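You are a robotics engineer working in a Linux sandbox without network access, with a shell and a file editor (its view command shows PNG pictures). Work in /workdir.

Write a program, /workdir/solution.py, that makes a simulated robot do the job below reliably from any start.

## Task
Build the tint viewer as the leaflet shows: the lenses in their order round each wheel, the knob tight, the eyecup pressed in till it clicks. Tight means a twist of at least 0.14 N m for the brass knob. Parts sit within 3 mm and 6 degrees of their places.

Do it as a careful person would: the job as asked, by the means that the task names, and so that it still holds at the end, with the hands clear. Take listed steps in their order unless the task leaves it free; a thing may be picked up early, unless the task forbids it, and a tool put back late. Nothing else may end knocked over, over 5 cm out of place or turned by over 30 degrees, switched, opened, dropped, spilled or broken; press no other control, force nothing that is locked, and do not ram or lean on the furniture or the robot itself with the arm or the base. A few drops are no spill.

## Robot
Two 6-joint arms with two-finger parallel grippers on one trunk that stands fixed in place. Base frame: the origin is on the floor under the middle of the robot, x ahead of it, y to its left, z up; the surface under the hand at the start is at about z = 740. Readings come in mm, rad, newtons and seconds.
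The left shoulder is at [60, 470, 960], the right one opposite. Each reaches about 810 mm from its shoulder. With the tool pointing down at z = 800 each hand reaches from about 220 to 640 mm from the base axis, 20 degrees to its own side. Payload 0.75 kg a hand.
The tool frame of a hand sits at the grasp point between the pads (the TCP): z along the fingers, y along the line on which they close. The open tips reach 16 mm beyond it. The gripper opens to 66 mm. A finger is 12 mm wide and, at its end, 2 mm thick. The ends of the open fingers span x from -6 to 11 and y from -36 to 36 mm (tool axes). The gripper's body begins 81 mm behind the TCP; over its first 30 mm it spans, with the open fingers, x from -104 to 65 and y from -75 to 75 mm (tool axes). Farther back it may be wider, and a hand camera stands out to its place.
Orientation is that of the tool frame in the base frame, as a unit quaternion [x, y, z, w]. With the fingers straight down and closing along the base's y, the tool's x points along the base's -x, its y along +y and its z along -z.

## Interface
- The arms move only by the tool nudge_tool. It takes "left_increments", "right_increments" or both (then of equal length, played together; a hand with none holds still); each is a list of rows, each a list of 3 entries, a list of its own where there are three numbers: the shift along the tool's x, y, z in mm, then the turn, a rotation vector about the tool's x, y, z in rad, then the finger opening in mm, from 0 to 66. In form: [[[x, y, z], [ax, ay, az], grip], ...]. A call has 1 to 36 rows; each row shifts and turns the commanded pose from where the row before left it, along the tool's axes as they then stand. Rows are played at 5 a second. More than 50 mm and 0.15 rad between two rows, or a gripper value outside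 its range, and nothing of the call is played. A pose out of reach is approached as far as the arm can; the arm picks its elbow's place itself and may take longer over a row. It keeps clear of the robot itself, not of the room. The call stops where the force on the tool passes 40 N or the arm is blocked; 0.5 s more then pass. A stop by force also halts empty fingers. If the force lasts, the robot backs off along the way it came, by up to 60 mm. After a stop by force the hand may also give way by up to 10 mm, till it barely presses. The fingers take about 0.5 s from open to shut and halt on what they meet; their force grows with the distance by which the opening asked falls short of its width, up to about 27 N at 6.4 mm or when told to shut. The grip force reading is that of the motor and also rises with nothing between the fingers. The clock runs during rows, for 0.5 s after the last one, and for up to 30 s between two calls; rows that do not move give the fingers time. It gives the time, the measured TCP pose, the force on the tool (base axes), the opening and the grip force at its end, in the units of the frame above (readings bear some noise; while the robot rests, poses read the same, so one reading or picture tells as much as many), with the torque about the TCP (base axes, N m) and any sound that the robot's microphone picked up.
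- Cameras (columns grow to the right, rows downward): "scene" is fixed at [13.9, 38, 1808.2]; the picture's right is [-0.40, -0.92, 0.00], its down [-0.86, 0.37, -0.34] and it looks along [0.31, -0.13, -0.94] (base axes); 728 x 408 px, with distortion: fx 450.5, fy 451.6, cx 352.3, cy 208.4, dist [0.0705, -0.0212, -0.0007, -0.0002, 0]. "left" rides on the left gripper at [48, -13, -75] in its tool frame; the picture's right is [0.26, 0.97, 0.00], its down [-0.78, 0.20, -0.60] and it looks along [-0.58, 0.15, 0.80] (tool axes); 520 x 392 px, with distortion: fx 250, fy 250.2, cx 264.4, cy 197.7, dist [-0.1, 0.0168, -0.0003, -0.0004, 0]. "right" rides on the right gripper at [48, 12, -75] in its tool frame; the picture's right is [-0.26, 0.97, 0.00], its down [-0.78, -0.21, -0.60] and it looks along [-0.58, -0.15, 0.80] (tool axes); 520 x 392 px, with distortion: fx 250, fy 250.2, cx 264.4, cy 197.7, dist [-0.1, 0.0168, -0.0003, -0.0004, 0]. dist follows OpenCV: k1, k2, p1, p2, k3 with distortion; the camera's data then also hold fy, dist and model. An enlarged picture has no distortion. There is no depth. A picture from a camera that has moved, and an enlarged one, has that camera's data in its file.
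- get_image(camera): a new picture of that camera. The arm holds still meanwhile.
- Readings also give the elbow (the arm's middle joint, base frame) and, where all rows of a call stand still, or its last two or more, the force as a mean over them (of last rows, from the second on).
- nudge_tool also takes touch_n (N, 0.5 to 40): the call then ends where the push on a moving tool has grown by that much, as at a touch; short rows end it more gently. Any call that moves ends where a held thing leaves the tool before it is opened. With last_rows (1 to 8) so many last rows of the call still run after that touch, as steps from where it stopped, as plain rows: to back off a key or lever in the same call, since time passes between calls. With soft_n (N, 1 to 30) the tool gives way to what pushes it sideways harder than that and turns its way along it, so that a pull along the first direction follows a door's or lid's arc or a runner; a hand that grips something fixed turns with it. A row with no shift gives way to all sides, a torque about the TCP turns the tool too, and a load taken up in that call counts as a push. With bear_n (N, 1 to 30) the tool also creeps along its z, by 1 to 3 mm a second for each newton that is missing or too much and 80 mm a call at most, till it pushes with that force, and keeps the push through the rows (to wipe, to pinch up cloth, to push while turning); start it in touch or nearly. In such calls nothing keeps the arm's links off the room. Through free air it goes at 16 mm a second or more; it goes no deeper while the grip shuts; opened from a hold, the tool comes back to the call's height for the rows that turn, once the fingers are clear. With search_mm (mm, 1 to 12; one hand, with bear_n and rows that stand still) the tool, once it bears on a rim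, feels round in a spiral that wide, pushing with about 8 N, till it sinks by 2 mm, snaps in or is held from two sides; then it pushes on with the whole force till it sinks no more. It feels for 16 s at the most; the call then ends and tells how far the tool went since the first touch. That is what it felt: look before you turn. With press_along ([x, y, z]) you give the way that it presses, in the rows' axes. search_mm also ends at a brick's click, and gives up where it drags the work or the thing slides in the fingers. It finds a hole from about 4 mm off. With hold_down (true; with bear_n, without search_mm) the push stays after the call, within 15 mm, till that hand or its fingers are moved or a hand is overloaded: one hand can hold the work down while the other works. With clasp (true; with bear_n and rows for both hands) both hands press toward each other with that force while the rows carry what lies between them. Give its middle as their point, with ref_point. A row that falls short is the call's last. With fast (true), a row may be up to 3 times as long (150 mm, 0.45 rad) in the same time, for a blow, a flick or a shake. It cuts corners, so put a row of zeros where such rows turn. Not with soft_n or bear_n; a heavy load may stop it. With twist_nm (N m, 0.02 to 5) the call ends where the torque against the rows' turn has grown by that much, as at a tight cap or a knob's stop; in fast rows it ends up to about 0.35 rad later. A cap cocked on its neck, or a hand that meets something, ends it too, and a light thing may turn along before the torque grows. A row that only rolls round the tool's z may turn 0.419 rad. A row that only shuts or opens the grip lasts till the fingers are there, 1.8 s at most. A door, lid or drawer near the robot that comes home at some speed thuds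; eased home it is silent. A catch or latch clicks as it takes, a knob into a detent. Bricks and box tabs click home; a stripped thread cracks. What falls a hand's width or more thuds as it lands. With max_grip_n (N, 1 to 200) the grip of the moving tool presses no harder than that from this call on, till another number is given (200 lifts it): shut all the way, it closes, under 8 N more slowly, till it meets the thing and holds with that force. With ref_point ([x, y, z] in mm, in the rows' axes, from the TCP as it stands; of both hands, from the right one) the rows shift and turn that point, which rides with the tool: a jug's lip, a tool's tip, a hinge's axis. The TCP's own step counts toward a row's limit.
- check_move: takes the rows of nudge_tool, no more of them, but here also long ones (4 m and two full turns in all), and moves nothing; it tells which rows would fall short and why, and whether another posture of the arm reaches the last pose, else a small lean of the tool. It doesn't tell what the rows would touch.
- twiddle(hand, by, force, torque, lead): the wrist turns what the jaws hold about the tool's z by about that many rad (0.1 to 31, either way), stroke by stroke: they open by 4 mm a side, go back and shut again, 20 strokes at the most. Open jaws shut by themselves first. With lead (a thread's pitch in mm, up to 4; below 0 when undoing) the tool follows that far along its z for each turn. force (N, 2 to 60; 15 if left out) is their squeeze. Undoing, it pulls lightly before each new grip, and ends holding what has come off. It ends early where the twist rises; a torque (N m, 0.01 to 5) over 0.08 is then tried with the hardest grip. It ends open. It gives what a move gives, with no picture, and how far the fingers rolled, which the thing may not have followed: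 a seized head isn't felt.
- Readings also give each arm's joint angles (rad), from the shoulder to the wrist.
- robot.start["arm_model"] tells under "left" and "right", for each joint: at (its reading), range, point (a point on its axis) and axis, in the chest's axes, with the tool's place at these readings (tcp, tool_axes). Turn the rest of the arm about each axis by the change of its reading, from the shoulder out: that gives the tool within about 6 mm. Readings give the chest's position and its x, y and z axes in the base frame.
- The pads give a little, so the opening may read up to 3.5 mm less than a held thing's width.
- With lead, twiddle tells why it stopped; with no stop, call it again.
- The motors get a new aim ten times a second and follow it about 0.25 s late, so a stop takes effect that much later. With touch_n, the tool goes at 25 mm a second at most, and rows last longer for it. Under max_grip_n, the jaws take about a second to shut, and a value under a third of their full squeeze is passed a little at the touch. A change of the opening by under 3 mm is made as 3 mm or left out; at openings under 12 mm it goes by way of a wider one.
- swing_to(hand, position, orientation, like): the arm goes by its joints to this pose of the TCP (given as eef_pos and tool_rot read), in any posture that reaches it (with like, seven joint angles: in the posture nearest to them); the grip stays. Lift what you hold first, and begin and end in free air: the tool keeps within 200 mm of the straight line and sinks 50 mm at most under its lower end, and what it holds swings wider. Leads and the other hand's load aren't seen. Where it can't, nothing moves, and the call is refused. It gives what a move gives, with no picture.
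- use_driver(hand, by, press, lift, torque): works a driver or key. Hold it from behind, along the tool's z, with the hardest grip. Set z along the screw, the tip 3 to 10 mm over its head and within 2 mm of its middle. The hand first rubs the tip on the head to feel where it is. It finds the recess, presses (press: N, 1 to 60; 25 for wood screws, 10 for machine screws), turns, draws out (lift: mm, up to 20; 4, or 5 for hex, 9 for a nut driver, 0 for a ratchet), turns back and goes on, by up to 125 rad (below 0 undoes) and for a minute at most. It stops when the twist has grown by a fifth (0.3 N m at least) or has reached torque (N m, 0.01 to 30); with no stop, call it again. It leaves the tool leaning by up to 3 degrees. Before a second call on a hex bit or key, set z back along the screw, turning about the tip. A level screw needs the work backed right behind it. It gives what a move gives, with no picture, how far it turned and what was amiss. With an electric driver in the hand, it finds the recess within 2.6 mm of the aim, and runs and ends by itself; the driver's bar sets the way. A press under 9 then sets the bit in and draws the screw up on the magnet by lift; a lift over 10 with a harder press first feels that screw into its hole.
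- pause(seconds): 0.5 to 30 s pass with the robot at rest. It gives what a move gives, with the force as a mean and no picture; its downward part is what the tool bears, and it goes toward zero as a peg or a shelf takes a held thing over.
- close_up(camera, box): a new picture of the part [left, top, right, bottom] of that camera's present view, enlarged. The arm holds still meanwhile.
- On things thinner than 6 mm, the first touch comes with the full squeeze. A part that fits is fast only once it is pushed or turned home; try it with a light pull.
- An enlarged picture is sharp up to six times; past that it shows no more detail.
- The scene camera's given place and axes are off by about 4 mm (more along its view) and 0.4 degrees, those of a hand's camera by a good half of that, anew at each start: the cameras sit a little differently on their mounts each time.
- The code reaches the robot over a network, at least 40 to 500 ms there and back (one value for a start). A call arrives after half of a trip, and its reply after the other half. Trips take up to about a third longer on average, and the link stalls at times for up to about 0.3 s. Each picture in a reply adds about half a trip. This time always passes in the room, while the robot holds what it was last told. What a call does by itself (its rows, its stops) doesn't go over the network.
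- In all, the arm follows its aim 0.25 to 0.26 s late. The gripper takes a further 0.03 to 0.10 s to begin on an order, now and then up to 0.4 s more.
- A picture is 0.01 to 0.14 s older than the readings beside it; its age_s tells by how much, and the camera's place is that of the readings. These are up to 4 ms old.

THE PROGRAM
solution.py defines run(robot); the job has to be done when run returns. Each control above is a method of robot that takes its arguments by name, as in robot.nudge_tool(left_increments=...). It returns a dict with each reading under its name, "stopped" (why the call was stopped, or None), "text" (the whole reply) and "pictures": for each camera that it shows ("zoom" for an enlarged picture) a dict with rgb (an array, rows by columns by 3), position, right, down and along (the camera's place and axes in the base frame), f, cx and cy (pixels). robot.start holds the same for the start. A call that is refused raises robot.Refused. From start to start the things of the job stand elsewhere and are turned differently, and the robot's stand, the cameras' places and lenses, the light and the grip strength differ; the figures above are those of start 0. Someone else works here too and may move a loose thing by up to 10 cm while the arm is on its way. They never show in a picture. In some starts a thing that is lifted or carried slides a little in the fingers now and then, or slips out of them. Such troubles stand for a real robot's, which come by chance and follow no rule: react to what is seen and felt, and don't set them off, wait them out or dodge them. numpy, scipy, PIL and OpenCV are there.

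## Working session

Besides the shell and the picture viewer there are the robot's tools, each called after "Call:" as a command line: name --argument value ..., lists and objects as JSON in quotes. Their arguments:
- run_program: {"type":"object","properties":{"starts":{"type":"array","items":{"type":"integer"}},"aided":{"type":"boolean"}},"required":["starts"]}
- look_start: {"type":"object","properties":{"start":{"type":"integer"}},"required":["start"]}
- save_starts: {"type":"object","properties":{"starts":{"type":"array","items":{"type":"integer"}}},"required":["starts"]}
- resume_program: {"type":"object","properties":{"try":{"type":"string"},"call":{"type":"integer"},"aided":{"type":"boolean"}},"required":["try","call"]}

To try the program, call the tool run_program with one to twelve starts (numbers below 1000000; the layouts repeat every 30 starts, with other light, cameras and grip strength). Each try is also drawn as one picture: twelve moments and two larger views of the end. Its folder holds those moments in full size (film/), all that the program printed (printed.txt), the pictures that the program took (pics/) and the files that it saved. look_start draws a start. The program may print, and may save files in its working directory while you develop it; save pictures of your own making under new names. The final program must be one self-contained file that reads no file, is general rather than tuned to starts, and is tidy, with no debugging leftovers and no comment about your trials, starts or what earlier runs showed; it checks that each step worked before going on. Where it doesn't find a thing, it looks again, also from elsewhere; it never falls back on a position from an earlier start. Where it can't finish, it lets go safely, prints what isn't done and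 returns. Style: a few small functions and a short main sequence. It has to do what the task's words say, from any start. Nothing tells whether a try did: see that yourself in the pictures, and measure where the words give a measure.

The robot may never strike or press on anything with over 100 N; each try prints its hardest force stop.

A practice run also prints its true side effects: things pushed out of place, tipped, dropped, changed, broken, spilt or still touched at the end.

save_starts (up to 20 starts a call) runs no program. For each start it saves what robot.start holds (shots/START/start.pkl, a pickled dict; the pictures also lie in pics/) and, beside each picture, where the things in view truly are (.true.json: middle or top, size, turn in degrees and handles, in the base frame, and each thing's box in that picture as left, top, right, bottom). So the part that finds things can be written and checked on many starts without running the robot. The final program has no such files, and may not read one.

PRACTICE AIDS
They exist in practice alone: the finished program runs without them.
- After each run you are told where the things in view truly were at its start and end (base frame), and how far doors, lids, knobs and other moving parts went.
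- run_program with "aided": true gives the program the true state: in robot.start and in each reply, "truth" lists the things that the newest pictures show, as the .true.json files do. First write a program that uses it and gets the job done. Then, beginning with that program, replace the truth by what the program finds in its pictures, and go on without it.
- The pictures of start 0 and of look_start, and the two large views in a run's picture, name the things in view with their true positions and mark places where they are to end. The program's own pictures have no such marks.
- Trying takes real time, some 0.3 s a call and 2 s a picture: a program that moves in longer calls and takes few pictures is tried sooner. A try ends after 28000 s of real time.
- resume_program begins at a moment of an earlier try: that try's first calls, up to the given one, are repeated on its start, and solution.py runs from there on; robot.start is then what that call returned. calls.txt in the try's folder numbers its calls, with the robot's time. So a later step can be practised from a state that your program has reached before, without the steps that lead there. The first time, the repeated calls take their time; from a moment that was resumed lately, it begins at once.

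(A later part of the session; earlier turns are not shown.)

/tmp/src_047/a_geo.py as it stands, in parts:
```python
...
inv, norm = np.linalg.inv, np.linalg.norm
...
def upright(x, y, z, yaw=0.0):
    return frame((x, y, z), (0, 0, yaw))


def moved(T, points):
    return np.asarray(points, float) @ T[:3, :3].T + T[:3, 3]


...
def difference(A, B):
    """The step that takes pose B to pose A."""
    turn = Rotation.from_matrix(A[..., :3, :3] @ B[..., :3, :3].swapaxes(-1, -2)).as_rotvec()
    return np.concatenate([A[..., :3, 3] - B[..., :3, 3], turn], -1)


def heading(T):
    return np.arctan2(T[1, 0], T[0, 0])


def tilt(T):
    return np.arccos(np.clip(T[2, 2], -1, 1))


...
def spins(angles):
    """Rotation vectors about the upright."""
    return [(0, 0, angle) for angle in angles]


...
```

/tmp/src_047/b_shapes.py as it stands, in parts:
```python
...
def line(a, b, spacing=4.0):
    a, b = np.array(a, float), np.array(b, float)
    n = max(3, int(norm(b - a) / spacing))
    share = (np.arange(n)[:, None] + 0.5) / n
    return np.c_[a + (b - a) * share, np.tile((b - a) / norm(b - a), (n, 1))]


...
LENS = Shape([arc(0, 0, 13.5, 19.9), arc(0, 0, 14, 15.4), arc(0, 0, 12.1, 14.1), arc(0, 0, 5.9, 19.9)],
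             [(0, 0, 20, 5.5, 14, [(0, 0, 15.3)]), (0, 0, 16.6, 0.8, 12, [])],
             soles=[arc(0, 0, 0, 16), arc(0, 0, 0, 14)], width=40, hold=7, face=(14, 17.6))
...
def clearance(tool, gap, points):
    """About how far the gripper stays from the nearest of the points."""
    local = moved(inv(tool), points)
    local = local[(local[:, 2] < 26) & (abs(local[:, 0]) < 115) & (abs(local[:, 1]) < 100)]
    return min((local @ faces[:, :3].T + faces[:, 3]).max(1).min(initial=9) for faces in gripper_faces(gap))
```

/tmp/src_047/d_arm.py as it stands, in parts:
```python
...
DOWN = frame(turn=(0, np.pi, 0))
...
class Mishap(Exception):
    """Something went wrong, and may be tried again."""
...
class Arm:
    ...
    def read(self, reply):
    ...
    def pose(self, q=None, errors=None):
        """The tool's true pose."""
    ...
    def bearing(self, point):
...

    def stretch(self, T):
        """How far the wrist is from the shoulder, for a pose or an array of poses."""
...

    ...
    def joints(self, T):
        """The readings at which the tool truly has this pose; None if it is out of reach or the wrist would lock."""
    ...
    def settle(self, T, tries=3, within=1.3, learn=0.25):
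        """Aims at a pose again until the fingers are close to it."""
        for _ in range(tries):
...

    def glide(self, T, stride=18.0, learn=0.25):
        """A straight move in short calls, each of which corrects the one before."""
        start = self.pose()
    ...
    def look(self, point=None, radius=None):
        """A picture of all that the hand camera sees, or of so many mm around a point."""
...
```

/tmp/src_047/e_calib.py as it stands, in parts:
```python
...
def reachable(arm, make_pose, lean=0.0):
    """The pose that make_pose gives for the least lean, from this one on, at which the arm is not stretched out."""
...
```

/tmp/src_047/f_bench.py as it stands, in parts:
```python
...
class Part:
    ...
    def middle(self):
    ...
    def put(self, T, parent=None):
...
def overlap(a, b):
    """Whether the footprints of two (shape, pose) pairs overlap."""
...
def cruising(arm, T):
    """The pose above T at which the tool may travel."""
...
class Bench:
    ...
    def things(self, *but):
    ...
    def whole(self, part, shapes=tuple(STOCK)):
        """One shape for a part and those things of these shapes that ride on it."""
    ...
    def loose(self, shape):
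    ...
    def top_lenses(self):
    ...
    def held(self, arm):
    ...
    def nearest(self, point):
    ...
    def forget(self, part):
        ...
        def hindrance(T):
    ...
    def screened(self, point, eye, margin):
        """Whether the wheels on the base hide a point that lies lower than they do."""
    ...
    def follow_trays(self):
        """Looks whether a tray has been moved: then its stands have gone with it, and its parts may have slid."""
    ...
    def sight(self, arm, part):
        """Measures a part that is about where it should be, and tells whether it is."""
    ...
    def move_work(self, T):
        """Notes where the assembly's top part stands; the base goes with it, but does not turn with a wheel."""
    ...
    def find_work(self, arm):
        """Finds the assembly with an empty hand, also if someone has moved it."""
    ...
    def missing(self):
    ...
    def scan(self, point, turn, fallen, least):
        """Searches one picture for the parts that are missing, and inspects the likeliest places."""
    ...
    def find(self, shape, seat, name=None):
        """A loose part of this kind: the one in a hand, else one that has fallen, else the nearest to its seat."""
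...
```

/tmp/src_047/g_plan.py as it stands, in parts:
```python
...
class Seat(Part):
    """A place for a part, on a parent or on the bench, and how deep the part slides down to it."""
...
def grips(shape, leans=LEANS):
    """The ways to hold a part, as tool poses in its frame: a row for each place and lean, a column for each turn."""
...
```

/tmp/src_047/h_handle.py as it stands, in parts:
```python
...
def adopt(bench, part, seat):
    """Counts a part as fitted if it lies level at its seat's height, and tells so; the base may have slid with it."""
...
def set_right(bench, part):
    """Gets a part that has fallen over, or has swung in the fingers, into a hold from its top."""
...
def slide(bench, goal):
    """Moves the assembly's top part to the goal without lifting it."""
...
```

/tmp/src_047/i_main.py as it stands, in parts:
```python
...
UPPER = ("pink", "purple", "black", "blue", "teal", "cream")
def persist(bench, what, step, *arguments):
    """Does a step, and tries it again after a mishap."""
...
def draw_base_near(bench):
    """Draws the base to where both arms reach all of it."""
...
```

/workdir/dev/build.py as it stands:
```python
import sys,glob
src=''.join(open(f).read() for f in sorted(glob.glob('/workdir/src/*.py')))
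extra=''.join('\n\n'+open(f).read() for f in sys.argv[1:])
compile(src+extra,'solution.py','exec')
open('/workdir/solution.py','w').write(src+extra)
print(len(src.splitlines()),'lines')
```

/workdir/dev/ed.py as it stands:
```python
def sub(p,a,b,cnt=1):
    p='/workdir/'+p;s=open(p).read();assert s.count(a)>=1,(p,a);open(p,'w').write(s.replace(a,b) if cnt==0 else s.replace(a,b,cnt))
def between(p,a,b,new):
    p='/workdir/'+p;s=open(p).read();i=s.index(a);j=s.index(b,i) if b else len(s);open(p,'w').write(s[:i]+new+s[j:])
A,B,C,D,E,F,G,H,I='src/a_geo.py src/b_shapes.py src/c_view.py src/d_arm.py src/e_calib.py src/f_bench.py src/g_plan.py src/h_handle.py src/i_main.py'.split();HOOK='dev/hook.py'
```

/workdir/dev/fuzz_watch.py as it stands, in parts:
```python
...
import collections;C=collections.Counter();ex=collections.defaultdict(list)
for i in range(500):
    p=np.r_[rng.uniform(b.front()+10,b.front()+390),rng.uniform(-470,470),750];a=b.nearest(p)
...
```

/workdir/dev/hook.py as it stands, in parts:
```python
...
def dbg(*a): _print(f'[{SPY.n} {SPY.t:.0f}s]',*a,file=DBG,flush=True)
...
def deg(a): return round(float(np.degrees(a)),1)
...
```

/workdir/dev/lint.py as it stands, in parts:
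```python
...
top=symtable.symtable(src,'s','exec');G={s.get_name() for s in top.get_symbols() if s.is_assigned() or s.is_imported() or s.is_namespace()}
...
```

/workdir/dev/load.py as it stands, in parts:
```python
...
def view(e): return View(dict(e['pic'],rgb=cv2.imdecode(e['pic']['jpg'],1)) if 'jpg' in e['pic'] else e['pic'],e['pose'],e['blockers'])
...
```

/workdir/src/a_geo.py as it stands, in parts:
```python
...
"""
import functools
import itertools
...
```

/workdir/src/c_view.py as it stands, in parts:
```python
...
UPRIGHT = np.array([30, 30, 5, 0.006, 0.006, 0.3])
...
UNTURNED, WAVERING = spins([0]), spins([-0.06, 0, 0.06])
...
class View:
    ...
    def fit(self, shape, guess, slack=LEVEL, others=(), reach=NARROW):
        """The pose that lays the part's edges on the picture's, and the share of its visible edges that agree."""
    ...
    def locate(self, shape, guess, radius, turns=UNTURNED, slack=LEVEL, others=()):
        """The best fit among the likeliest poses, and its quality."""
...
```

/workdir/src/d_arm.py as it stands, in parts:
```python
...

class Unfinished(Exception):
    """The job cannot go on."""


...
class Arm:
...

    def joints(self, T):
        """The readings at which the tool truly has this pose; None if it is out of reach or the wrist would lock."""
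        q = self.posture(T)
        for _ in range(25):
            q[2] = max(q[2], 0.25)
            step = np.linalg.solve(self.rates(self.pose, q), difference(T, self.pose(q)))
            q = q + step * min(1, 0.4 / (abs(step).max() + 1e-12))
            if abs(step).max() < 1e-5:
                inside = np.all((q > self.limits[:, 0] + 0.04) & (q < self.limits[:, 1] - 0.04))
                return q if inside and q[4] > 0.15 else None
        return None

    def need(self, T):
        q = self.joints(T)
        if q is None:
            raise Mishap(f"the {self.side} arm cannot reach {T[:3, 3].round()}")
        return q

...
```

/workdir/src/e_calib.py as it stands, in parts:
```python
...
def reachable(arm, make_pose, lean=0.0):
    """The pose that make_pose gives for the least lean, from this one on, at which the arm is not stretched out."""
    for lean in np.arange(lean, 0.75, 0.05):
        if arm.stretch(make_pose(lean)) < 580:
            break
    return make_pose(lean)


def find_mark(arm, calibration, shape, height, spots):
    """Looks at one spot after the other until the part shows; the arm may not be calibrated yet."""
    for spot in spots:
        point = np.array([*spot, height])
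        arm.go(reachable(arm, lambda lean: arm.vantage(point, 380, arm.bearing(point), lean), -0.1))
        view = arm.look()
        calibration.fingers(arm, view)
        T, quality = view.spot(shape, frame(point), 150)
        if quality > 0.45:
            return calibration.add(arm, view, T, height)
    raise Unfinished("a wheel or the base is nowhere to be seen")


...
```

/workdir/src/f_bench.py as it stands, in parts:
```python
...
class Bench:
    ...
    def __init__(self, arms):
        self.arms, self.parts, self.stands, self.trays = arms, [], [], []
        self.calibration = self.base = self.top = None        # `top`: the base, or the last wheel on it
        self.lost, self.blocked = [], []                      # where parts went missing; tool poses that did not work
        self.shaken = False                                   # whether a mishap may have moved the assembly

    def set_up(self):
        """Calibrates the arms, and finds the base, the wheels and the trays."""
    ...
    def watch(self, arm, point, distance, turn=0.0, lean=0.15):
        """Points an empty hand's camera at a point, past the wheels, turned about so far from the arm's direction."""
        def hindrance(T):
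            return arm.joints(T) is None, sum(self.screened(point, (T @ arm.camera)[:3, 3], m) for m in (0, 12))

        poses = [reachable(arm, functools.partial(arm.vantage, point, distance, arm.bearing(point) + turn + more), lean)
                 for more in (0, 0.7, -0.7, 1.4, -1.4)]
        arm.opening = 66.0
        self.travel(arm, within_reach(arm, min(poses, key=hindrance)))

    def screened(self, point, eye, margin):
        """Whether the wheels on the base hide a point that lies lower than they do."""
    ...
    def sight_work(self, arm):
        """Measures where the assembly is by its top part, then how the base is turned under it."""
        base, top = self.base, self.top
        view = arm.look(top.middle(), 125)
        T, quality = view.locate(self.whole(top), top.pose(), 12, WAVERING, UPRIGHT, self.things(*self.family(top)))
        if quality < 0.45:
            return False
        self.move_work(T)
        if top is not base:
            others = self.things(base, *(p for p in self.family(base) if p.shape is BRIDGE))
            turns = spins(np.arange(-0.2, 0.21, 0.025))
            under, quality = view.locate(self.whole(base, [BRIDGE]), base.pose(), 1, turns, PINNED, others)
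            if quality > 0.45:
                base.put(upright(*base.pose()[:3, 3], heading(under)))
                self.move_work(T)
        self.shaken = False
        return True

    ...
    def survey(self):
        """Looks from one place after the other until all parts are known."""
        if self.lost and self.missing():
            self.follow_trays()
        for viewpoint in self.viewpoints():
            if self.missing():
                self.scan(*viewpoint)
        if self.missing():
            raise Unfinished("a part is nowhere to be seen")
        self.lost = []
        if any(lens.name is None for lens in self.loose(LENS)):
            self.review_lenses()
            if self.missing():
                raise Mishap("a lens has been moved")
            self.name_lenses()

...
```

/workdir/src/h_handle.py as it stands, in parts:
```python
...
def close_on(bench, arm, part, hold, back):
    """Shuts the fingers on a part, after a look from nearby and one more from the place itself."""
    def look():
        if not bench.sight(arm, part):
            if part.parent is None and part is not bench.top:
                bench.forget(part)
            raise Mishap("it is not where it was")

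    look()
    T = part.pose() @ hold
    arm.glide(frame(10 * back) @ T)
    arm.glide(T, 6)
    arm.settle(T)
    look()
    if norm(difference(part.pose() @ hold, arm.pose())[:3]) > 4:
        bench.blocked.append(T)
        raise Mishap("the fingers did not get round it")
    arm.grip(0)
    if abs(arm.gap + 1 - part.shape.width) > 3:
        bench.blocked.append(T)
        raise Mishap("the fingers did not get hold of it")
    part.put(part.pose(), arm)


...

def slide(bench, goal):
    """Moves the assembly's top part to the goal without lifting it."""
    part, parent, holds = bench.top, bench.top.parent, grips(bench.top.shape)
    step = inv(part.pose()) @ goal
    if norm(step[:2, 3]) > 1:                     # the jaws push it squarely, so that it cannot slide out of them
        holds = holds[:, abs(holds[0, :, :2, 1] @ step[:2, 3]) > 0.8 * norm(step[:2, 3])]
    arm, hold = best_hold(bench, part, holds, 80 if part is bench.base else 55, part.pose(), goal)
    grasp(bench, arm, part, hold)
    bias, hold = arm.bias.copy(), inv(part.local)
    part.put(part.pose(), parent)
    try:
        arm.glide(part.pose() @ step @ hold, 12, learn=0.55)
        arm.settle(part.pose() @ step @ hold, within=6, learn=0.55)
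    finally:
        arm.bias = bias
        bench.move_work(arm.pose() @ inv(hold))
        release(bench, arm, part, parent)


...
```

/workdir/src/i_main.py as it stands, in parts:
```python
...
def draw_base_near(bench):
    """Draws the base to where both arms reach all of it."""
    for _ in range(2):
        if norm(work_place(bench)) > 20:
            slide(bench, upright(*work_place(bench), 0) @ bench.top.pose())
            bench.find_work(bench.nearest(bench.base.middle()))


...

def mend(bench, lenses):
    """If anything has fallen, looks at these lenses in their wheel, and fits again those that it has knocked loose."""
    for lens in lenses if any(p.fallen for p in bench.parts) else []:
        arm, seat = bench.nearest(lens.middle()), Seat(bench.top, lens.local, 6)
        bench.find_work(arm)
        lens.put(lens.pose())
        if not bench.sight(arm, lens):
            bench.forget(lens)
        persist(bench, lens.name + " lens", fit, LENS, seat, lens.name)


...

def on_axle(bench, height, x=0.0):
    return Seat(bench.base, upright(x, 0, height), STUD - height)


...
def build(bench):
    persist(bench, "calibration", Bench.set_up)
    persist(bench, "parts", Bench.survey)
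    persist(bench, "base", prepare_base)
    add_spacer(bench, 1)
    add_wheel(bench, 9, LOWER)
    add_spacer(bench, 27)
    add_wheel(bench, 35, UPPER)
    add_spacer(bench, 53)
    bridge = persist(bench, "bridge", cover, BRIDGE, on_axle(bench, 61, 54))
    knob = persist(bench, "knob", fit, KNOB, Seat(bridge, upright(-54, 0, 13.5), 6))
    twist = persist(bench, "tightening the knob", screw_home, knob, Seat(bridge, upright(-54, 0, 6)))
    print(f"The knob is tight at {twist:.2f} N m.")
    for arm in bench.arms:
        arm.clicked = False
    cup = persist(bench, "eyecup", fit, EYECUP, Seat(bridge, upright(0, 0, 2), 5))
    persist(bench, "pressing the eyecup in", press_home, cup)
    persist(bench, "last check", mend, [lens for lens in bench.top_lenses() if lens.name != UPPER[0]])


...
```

View /workdir/v/a.png

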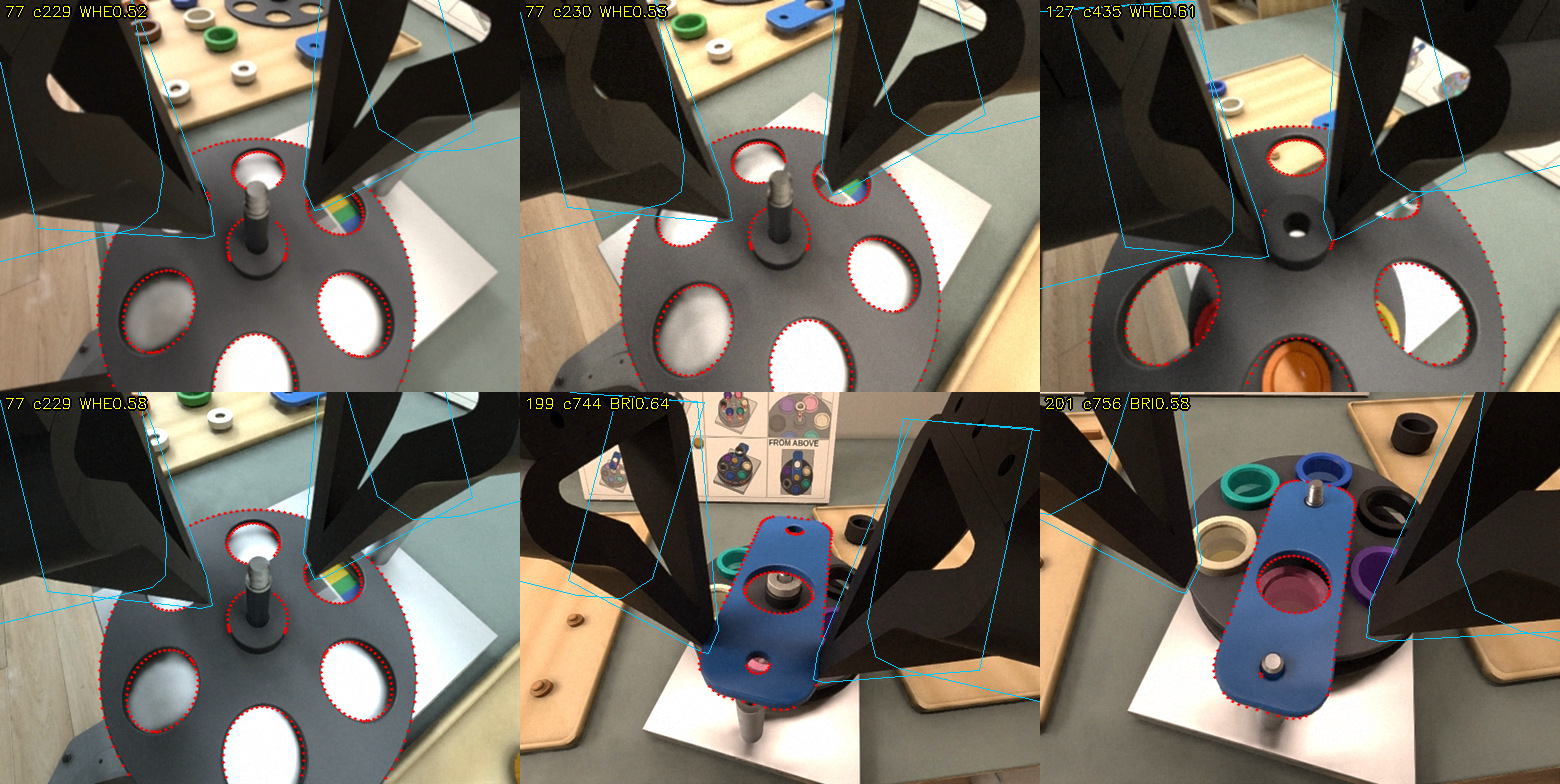

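```bash
cd /workdir && cat > /tmp/e.py <<'E'
exec(open('/workdir/dev/ed.py').read())
sub(A,'import functools','import contextlib\nimport functools')
sub(D,'''class Unfinished(Exception):''','''class OutOfReach(Mishap):
    """A move cannot be made; nothing has moved."""


class Unfinished(Exception):''')
sub(D,'def joints(self, T):','def joints(self, T, margin=0.05):')
sub(D,'''                inside = np.all((q > self.limits[:, 0] + 0.04) & (q < self.limits[:, 1] - 0.04))
                return q if inside and q[4] > 0.15 else None''','''                inside = np.all((q > self.limits[:, 0] + margin) & (q < self.limits[:, 1] - margin))
                return q if inside and q[4] > 0.1 + margin else None''')
sub(D,'''        q = self.joints(T)
        if q is None:
            raise Mishap(''','''        q = self.joints(T, 0.025)
        if q is None:
            raise OutOfReach(''')
between(E,'    for lean in np.arange(lean, 0.75','\n\ndef find_mark','''    return min(map(make_pose, np.arange(lean, 0.75, 0.05)), key=lambda T: max(arm.stretch(T), 580))
''')
between(F,'        def hindrance(T):','        arm.opening = 66.0','''        def hindrance(T):
            unfit = any(arm.joints(P, 0.12) is None for P in (T, cruising(arm, T))) or clearance(T, 66.0, points) < 9
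            screens = sum(self.screened(point, (T @ arm.camera)[:3, 3], margin) for margin in (0, 12))
            return unfit * arm.stretch(T), screens, tilt(T @ DOWN) > 0.57

        points = np.vstack([moved(T, shape.skin) for shape, T in self.things()])
        poses = [reachable(arm, functools.partial(arm.vantage, point, distance, arm.bearing(point) + turn + more), lean)
                 for more in (0, 0.7, -0.7, 1.4, -1.4, -turn)]
''')
sub(F,'''            if self.missing():
                self.scan(*viewpoint)''','''            with contextlib.suppress(OutOfReach):
                if self.missing():
                    self.scan(*viewpoint)''')
sub(F,'''        self.shaken = False                                   # whether a mishap may have moved the assembly
''','''        self.shaken = False                                   # whether a mishap may have moved the assembly
        self.dropped = False                                  # whether anything has fallen out of a hand
''')
sub(F,'''        view = arm.look(top.middle(), 125)
        T, quality = view.locate(self.whole(top), top.pose(), 12, WAVERING, UPRIGHT,''','''        view, turns = arm.look(top.middle(), 125), spins(np.arange(-8, 9) * 0.06) if self.shaken else WAVERING
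        T, quality = view.locate(self.whole(top), top.pose(), 12, turns, UPRIGHT,''')
sub(H,'''            bench.forget(part)
        if bench.held(arm) is None and''','''            bench.forget(part)
            bench.dropped = True
        if bench.held(arm) is None and''')
sub(H,'''    arm.glide(T, 6)
    arm.settle(T)
''','''    arm.glide(T, 6)
    if difference(arm.pose(), T)[:3] @ back < 4:        # else something is in the way, and must not be pressed on
        arm.settle(T)
''')
between(H,'def slide(bench','    if norm(step[:2, 3]) > 1','''def slide(bench, part, goal):
    """Moves the assembly's top part to the goal without lifting it, holding it by this part of it."""
    parent, riding, holds = part.parent, inv(bench.top.pose()) @ part.pose(), grips(part.shape)
    step = inv(part.pose()) @ goal @ riding
''')
sub(H,'part.pose(), goal)\n    grasp','part.pose(), goal @ riding)\n    grasp')
sub(H,'bench.move_work(arm.pose() @ inv(hold))','bench.move_work(arm.pose() @ inv(riding @ hold))')
sub(I,'slide(bench, upright(*work_place','slide(bench, bench.top, upright(*work_place')
between(I,'def mend(','def on_axle','''def align(bench, handle, tolerance=0.03):
    """Turns the top wheel by this part of it until its first lens is in line with the post."""
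    wheel = bench.top
    for _ in range(4):
        bench.find_work(bench.nearest(wheel.middle()))
        if wheel is bench.base or abs(heading(wheel.local)) < tolerance:
            return
        slide(bench, handle, wheel.pose() @ upright(0, 0, 0, -heading(wheel.local)))
    raise Mishap("the wheel does not stay in line")


def square_up(bench):
    """Keeps the assembly within reach, and its top wheel in line."""
    bench.follow_trays()
    draw_base_near(bench)
    align(bench, bench.top)


def mend(bench, lenses):
    """Looks at these lenses in their wheel, and fits again those that have been knocked loose."""
    for lens in lenses:
        arm, seat = bench.nearest(lens.middle()), Seat(bench.top, lens.local, 6)
        bench.find_work(arm)
        lens.put(lens.pose())
        if not bench.sight(arm, lens):
            bench.forget(lens)
        persist(bench, lens.name + " lens", fit, LENS, seat, lens.name)


def cover(bench, shape, seat):
    """Fits a part over the lenses; if it has fallen on them, it comes off first so that they can be seen to."""
    part = bench.find(shape, seat.pose())
    if part.parent is None and adopt(bench, part, seat):
        return part
    if part.parent is None and bench.top_lenses():
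        if any(overlap((shape, part.pose()), (LENS, lens.pose())) for lens in bench.top_lenses()):
            set_right(bench, part)
        if bench.dropped:
            mend(bench, bench.top_lenses())
            align(bench, bench.top)
    return fit(bench, shape, seat)


def last_check(bench):
    """Sees to the lenses beside the bridge, and to the top wheel, which can now be turned only by a lens."""
    if bench.dropped:
        mend(bench, [lens for lens in bench.top_lenses() if lens.name != UPPER[0]])
    align(bench, next(lens for lens in bench.top_lenses() if lens.name == UPPER[3]), 0.04)


''')
sub(I,'''"last check", mend, [lens for lens in bench.top_lenses() if lens.name != UPPER[0]])''','''"last check", last_check)''')
E
python3 /tmp/e.py; python3 dev/build.py; python3 dev/lint.py | grep -v "unused local"; sed -i 's/range(500)/range(1500)/' dev/fuzz_watch.py; (python3 dev/fuzz_watch.py 0 & python3 dev/fuzz_watch.py 3; wait)
```

```text
1825 lines
unused globals {'hole'}
unused methods set()
stored, never read set()
unknown attrs set()
long lines []
044_start180 [296.11 -93.11 755.69] 212.84638153857026
Counter({'ok': 1500})
044_start186 [330.42  29.97 752.12] 254.8781953513066
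Counter({'ok': 1500})
```

```bash
cd /workdir && cat > dev/turn.py <<'E'
# ---- practice only: turns the top wheel out of line before the last check
_last=last_check;_turned=[]
def last_check(bench):
    if not _turned:
        _turned.append(1);globals().get('FAULT',{})['done']=99
        bench.find_work(bench.nearest(bench.top.middle()));dbg('wheel before test',deg(heading(bench.top.local)))
        slide(bench,next(l for l in bench.top_lenses() if l.name==UPPER[3]),bench.top.pose()@upright(0,0,0,0.14*(-1)**SPY.n));bench.shaken=True
    return _last(bench)
E
echo "MOST=3" > /tmp/most.py; python3 dev/build.py dev/hook.py /tmp/most.py dev/faults.py dev/turn.py
```

```text
1825 lines
```

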